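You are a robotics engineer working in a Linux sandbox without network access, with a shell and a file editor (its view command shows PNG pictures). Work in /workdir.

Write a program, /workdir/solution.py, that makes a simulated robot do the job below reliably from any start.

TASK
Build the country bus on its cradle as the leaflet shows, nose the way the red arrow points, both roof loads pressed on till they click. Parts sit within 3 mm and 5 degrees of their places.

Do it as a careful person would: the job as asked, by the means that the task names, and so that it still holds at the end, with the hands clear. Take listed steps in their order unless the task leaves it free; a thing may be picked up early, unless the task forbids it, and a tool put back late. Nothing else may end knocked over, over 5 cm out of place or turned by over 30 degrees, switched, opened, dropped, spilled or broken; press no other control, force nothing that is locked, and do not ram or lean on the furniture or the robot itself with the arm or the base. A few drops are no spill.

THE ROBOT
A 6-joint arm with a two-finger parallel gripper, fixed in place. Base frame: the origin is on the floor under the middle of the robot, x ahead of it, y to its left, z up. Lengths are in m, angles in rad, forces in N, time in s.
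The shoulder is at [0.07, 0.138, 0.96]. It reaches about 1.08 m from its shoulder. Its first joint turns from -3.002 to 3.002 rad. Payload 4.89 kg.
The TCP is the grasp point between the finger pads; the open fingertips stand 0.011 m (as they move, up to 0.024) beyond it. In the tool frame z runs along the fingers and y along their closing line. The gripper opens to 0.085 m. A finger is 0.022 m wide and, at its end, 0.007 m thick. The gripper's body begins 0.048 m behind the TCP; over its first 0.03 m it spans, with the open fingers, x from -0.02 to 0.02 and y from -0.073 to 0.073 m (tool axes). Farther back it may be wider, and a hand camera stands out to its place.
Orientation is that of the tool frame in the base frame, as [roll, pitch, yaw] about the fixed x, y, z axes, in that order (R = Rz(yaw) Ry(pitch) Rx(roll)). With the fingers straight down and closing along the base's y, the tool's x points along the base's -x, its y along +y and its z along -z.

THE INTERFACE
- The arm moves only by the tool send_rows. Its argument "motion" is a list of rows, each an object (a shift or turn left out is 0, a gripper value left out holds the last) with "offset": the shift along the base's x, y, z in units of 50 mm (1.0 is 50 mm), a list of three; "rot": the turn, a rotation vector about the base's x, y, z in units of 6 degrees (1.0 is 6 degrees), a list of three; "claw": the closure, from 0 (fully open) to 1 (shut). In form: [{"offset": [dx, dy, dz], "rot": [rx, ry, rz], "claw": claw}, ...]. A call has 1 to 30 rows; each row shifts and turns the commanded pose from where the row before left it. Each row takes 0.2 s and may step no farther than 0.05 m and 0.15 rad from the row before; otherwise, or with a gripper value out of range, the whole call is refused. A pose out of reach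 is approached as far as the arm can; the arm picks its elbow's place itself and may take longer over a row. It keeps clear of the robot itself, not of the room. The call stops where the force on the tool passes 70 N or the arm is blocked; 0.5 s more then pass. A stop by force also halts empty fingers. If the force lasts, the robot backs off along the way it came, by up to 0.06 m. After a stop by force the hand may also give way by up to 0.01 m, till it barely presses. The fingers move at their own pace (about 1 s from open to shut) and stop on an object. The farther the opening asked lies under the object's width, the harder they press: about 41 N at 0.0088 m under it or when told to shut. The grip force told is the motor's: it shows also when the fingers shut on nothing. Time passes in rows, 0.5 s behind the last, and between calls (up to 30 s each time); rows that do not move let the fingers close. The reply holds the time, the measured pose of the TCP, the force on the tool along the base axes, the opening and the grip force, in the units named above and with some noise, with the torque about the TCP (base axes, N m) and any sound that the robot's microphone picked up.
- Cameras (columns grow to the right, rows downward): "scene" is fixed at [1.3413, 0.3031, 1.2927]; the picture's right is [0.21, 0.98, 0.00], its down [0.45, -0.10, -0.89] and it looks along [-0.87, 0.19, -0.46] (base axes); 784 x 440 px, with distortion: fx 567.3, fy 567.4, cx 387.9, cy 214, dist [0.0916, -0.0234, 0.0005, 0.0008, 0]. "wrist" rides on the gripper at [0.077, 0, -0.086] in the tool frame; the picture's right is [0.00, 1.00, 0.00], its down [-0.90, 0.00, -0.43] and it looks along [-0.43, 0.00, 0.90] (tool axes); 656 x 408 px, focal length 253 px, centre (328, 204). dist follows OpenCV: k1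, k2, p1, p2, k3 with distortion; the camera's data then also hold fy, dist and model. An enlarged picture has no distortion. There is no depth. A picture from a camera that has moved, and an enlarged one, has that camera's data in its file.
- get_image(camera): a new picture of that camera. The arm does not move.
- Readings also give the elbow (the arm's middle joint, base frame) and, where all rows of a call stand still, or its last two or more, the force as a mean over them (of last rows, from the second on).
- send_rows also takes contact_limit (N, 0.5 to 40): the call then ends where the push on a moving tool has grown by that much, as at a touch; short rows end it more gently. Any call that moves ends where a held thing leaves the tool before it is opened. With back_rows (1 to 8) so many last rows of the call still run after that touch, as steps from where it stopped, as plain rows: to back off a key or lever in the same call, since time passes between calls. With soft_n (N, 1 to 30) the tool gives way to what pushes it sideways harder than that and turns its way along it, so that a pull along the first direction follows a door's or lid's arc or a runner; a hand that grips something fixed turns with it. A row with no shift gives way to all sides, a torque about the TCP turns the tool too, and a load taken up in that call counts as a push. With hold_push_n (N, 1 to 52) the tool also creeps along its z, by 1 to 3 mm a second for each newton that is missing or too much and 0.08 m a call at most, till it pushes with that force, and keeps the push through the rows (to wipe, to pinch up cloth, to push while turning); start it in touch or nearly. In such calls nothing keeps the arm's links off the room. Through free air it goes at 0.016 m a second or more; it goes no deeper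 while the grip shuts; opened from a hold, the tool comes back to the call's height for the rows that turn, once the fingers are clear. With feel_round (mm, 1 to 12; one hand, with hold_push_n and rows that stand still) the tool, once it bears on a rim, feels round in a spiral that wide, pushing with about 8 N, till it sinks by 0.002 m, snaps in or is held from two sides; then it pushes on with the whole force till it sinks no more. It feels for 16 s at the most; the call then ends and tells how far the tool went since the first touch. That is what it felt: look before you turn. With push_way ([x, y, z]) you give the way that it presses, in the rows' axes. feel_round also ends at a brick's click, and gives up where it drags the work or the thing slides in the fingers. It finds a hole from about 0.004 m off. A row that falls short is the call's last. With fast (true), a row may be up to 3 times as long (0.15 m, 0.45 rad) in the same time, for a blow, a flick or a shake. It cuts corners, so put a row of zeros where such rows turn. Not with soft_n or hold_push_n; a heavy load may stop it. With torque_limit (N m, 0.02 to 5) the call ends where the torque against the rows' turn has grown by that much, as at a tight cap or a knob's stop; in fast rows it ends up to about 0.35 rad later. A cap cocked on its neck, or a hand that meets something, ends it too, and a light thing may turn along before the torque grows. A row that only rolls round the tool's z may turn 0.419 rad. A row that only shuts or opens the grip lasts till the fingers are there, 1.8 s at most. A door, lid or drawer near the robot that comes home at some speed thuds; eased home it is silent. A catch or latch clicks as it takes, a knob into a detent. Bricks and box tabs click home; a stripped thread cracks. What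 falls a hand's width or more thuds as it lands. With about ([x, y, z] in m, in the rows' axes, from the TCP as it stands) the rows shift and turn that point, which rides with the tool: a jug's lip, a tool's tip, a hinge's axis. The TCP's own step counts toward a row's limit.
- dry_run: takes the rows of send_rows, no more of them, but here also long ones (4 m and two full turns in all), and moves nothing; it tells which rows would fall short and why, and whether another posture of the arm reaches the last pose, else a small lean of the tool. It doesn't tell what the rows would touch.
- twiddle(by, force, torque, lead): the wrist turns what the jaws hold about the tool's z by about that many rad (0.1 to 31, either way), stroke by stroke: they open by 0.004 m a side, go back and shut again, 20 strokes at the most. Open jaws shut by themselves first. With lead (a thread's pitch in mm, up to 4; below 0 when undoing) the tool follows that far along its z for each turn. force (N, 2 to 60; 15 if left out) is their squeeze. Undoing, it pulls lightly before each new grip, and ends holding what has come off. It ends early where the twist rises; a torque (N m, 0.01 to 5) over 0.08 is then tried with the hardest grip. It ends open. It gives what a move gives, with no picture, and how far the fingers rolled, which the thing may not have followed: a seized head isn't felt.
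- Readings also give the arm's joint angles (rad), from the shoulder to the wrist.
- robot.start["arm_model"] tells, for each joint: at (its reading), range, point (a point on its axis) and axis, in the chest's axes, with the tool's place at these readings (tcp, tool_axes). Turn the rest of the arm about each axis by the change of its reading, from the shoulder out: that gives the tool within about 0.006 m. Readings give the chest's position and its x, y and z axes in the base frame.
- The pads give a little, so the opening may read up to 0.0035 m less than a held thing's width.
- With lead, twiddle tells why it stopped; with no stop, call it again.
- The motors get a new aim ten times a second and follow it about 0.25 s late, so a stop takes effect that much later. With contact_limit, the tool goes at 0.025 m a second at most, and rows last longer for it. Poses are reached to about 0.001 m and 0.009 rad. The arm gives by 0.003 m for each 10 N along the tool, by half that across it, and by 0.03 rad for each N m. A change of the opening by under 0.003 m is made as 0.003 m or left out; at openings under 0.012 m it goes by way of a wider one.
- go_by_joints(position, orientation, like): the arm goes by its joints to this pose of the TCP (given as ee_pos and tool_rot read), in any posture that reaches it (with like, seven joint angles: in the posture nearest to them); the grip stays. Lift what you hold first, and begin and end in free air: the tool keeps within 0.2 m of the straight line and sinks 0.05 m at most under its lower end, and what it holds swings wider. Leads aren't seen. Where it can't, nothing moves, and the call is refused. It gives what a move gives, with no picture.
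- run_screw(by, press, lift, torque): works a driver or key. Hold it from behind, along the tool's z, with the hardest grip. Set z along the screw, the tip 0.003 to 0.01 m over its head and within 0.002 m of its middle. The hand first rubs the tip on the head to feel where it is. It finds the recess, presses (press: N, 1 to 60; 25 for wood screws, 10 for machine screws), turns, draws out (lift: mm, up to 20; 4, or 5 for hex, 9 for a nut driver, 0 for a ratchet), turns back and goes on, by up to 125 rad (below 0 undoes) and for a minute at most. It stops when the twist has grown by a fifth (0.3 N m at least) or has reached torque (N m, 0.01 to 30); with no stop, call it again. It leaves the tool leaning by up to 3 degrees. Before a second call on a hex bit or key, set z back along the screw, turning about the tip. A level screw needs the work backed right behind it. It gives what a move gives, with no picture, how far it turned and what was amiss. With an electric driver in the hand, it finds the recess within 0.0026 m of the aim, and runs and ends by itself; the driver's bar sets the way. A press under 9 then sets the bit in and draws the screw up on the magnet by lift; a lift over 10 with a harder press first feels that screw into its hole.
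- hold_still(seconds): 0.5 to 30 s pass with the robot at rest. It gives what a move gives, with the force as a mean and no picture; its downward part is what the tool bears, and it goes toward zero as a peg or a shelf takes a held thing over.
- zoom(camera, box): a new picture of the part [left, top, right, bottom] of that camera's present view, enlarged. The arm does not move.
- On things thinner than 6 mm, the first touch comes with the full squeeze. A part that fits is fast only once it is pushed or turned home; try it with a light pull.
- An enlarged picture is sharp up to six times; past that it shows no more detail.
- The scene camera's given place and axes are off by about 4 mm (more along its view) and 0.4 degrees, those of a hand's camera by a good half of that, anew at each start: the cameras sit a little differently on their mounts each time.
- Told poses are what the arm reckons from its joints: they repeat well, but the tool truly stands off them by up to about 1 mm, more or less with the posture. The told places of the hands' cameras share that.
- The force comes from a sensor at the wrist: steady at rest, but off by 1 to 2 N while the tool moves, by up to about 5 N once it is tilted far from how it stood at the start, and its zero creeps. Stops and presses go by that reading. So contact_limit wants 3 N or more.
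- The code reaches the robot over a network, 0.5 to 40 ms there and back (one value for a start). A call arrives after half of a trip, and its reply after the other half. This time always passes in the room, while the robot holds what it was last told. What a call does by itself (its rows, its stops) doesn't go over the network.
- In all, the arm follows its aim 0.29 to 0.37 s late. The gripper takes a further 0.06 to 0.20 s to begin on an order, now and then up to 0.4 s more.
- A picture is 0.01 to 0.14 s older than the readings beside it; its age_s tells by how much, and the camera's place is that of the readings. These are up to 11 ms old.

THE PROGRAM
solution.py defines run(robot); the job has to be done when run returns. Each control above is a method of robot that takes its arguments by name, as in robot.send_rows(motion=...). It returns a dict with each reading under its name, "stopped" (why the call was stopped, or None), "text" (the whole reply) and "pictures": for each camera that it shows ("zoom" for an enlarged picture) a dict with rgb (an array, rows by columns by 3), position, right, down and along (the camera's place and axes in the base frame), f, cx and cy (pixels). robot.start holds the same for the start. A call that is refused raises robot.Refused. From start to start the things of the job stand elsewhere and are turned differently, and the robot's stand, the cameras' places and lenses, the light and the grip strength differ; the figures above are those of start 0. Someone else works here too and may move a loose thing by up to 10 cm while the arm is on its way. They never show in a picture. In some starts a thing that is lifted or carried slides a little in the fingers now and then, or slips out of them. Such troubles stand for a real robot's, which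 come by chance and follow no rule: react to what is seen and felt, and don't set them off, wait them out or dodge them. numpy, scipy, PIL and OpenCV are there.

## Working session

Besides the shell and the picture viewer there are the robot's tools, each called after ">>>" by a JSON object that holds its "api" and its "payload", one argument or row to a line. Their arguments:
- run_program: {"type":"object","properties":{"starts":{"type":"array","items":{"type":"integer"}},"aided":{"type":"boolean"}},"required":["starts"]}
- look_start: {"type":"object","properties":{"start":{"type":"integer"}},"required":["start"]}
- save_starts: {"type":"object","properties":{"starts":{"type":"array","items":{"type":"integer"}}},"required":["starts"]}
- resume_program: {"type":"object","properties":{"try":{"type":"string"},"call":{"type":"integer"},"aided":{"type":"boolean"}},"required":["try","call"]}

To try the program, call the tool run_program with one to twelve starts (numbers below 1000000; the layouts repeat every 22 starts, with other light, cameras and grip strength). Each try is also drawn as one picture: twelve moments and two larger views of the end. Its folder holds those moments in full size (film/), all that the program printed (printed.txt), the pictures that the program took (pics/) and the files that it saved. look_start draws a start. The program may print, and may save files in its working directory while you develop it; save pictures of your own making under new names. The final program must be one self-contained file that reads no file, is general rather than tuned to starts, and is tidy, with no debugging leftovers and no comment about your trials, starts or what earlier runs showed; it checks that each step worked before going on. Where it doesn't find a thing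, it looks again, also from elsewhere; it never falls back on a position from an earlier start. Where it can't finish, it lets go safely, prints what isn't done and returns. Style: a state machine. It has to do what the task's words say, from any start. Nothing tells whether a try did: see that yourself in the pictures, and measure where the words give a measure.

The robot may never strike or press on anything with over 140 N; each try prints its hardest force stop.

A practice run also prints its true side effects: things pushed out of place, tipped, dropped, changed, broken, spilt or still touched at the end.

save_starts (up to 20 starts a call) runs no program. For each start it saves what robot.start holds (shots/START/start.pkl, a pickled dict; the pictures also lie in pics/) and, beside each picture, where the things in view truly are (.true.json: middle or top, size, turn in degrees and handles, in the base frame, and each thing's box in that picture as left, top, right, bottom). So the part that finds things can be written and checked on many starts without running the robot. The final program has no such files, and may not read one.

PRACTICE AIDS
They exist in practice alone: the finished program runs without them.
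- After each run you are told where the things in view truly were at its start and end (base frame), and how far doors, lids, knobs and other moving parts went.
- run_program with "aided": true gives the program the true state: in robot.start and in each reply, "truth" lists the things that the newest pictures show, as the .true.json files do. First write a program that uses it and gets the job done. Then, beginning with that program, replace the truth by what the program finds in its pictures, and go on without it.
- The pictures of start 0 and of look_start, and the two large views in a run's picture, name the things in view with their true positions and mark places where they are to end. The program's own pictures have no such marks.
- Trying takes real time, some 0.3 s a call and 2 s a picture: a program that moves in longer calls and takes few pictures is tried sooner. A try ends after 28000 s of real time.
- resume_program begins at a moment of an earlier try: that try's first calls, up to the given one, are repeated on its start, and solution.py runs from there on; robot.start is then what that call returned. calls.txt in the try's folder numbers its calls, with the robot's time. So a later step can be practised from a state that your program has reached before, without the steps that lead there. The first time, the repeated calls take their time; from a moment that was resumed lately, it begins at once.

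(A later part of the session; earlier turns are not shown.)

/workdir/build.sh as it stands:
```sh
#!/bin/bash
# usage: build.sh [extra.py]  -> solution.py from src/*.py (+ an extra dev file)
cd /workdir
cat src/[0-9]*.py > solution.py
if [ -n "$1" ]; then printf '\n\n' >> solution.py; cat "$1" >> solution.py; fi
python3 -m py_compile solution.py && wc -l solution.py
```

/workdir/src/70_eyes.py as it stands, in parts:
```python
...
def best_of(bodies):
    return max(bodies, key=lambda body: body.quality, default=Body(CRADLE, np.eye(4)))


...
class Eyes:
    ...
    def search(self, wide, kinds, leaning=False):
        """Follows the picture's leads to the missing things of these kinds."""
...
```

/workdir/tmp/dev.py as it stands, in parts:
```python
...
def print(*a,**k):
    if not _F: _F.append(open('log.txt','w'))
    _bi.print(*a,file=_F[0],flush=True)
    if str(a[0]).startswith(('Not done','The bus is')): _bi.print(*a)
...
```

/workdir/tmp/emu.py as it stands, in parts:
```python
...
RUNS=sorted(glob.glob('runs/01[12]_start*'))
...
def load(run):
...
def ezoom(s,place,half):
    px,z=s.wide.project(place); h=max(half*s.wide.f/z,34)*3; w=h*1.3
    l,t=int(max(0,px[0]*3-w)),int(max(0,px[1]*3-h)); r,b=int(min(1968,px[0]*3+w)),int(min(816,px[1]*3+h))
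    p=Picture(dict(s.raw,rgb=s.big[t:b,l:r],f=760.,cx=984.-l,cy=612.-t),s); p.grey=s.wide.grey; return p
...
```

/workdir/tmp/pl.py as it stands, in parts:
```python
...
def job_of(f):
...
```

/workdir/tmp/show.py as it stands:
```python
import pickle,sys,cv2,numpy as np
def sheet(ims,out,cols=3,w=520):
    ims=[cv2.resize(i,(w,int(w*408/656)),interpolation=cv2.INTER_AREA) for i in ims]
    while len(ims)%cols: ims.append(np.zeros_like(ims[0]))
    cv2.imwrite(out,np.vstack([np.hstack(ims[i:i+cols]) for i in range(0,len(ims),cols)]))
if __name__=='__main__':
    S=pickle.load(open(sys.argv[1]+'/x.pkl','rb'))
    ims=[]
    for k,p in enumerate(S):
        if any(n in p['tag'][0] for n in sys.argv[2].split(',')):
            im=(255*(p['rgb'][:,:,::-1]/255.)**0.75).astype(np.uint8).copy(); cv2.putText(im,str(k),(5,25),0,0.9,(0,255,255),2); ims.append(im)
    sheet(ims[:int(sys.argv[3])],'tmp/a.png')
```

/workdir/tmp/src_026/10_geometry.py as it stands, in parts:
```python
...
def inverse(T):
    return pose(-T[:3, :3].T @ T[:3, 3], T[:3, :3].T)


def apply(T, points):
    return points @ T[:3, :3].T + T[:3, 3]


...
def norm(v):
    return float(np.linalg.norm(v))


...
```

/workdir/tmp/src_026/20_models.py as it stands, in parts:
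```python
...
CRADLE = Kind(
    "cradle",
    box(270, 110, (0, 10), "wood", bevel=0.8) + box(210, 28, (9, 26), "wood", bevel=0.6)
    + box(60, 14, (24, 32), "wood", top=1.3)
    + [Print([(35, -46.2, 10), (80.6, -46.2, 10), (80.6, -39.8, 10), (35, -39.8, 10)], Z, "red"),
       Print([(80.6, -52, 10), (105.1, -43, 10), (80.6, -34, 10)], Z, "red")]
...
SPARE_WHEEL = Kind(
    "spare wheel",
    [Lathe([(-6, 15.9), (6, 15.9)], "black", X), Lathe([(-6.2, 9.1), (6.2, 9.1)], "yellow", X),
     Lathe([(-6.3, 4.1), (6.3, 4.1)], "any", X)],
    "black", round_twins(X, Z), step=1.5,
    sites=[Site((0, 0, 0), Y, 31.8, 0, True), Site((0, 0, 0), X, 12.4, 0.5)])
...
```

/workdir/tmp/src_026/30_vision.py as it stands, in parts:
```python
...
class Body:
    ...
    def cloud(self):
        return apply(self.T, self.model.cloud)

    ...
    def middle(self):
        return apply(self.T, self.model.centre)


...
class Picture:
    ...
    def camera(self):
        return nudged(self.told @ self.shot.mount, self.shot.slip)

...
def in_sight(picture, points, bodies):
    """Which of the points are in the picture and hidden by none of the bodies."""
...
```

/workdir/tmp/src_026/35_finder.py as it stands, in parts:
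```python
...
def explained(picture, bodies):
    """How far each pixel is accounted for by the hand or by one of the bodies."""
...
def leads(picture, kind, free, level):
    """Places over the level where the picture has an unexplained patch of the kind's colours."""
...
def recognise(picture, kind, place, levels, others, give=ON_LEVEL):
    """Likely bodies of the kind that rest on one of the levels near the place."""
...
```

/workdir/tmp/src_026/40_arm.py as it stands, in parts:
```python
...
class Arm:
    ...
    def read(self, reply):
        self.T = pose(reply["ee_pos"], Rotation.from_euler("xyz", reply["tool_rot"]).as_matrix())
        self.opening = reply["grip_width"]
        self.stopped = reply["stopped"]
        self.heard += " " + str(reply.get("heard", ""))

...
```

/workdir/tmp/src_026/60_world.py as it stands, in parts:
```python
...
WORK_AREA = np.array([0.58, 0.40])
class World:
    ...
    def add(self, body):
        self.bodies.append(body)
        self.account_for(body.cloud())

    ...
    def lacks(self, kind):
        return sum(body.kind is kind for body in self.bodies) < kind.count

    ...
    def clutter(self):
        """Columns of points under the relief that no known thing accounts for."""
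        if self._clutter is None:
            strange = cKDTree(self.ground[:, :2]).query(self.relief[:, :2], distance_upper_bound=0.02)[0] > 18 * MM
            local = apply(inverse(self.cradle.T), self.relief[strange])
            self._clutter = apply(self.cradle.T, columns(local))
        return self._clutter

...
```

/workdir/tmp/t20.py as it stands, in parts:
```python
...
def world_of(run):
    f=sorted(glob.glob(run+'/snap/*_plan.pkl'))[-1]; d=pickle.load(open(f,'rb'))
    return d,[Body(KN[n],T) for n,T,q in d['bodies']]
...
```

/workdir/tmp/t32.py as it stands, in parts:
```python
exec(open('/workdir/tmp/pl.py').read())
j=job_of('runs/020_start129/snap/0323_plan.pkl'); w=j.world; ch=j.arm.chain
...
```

View /workdir/tmp/a.png

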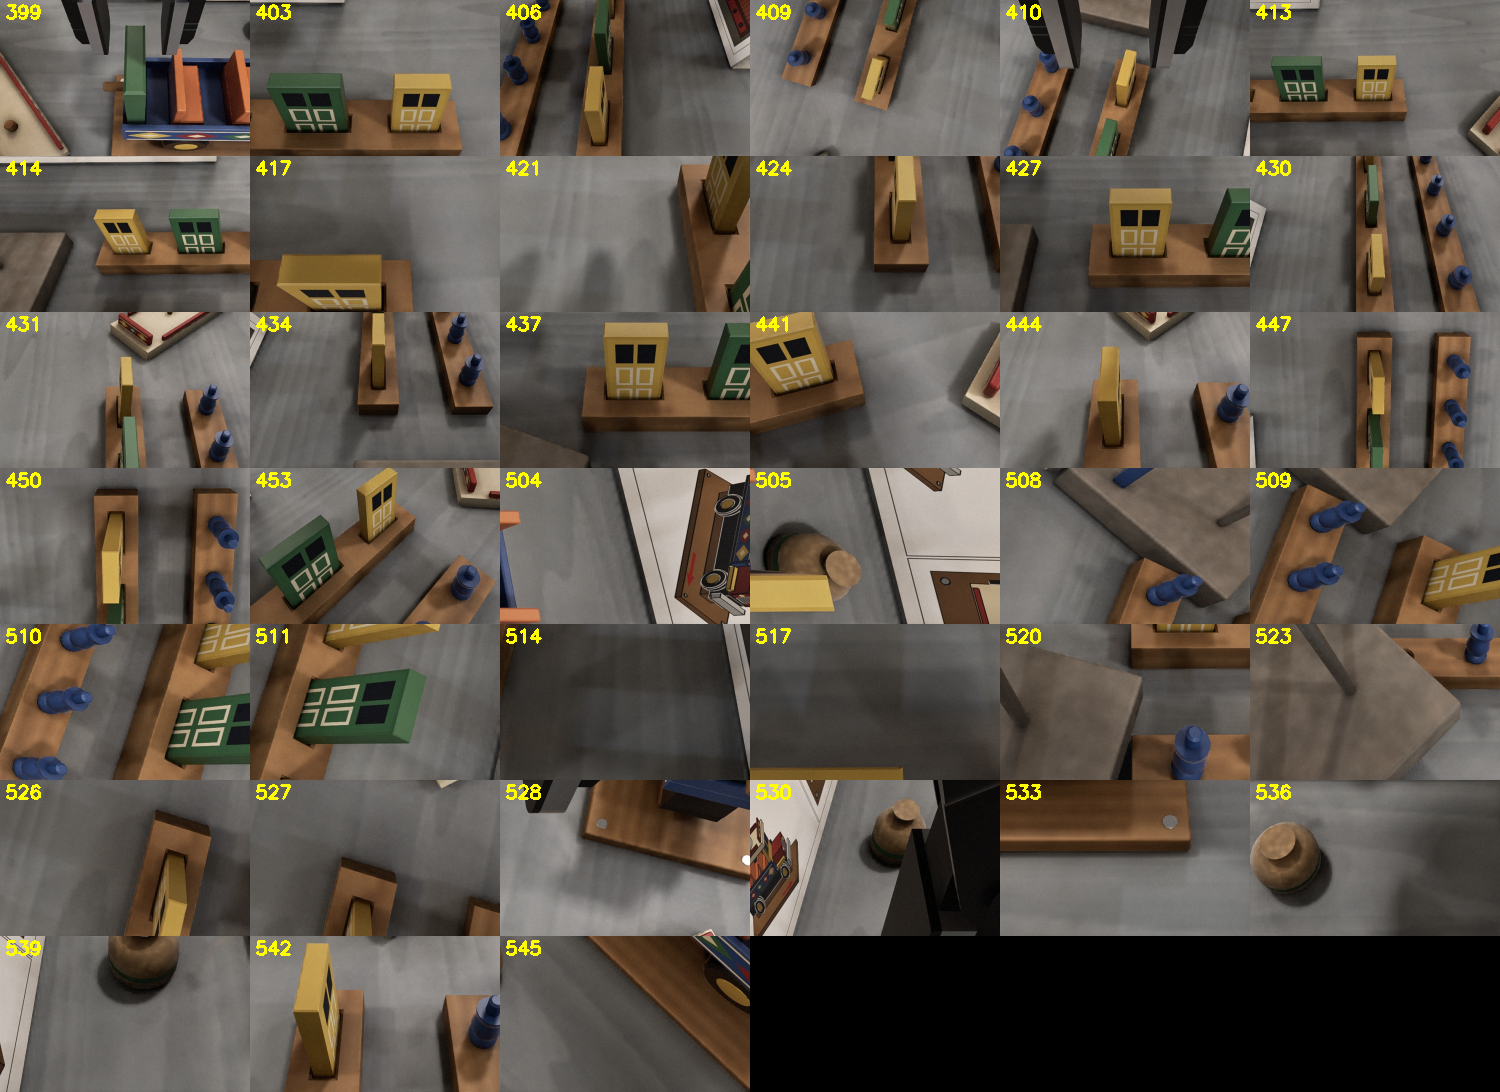

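```bash
cd /workdir && ./build.sh tmp/dev.py && python3 - <<'EOF'
import glob,re,numpy as np
for f in sorted(glob.glob('runs/0*/log.txt')):
    s=open(f).read()
    m=re.findall(r'cradle \[(.*?)\] (\S+)',s)
    if not m: continue
    c=np.array(m[-1][0].split(),float); a=np.radians(float(m[-1][1])); R=np.array([[np.cos(a),np.sin(a)],[-np.sin(a),np.cos(a)]])
    out=[]
    for k,ok,q,p in re.findall(r'inspect (.*?) (True|False) q (\S+) \[(.*?)\]',s):
        p=R@(np.array(p.split(),float)-c)[:2]
        if p[0]<-400: out.append(f'{k}:{ok[0]}{q}({p[0]:.0f},{p[1]:.0f})')
    if out: print(f[5:-8],len(out),' '.join(out[:7]))
EOF
```

```text
2656 solution.py
015_start101 1 bumper:F0.24(-441,42)
015_start102 3 bumper:F0.31(-410,-413) bumper:F0.33(-450,-407) bumper:F0.23(-443,41)
016_start105 1 spare wheel:F0.24(-503,132)
016_start106 3 windscreen:F0.49(-531,115) windscreen:F0.36(-450,105) bonnet:T0.84(-400,-93)
017_start109 1 spare wheel:F0.25(-402,-400)
018_start116 1 windscreen:F0.39(-441,121)
019_start120 1 wheel set:F0.22(-532,201)
019_start121 1 bumper:T0.72(-425,-84)
020_start128 2 wheel set:F0.28(-548,22) wheel set:F0.26(-547,21)
025_start1062 1 wheel set:F0.30(-564,51)
026_start142 1 wheel set:T0.86(-470,-90)
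026_start143 1 bumper:T0.74(-424,-83)
```

>>> {"api": "run_program", "payload": {
  "starts": [146]
}}

```text
start 146: the program ran to its end; ended at 926 s after 620 calls; force stops 0; side effects: none; picture: runs/028_start146/film.png
truly, at the start (base frame, m): bus chassis middle [0.298, 0.505, 0.759], turned -164.0 degrees; wheel set middle [0.177, 0.791, 0.76], turned -66.0 degrees; wheel set middle [-0.102, 0.51, 0.76], turned 79.0 degrees; bus bumper middle [0.039, 0.544, 0.747], turned -87.0 degrees; bus bonnet middle [0.135, 0.503, 0.754], turned 176.0 degrees; bus body middle [0.677, 0.786, 0.755], turned 54.0 degrees; bus bench middle [0.462, 0.537, 0.761], turned -34.0 degrees; bus bench middle [0.385, 0.786, 0.761], turned -178.0 degrees; bus bench middle [0.534, 0.784, 0.761], turned 86.0 degrees; windscreen panel middle [0.473, 0.665, 0.78], turned 0.0 degrees; tail board middle [0.448, 0.79, 0.774], turned 123.0 degrees; spare wheel middle [0.656, 0.503, 0.755], turned -144.0 degrees; bus roof middle [0.021, 0.699, 0.753], turned 130.0 degrees; toy milk churn middle [0.561, 0.839, 0.753], turned 121.0 degrees; toy coffee sack middle [0.325, 0.789, 0.757], turned 51.0 degrees
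truly, at the end (base frame, m): bus chassis middle [0.28, 0.675, 0.785], turned 0.0 degrees; wheel set middle [0.212, 0.674, 0.776], turned 0.0 degrees; wheel set middle [0.365, 0.675, 0.776], turned 180.0 degrees; bus bumper middle [0.391, 0.675, 0.784], turned 0.0 degrees; bus bonnet middle [0.367, 0.675, 0.811], turned 0.0 degrees; bus body middle [0.249, 0.675, 0.812], turned 180.0 degrees; bus bench middle [0.249, 0.675, 0.827], turned -1.0 degrees; bus bench middle [0.207, 0.676, 0.827], turned -1.0 degrees; bus bench middle [0.291, 0.675, 0.827], turned 0.0 degrees; windscreen panel middle [0.329, 0.675, 0.84], turned 0.0 degrees; tail board middle [0.162, 0.676, 0.84], turned 0.0 degrees; spare wheel middle [0.159, 0.676, 0.833], turned 0.0 degrees; bus roof middle [0.249, 0.676, 0.881], turned 0.0 degrees; toy milk churn middle [0.279, 0.676, 0.898], turned -68.0 degrees; toy coffee sack middle [0.209, 0.676, 0.897], turned -10.0 degrees; leaflet middle [0.28, 0.939, 0.873], turned 0.0 degrees
The bus is built.
```

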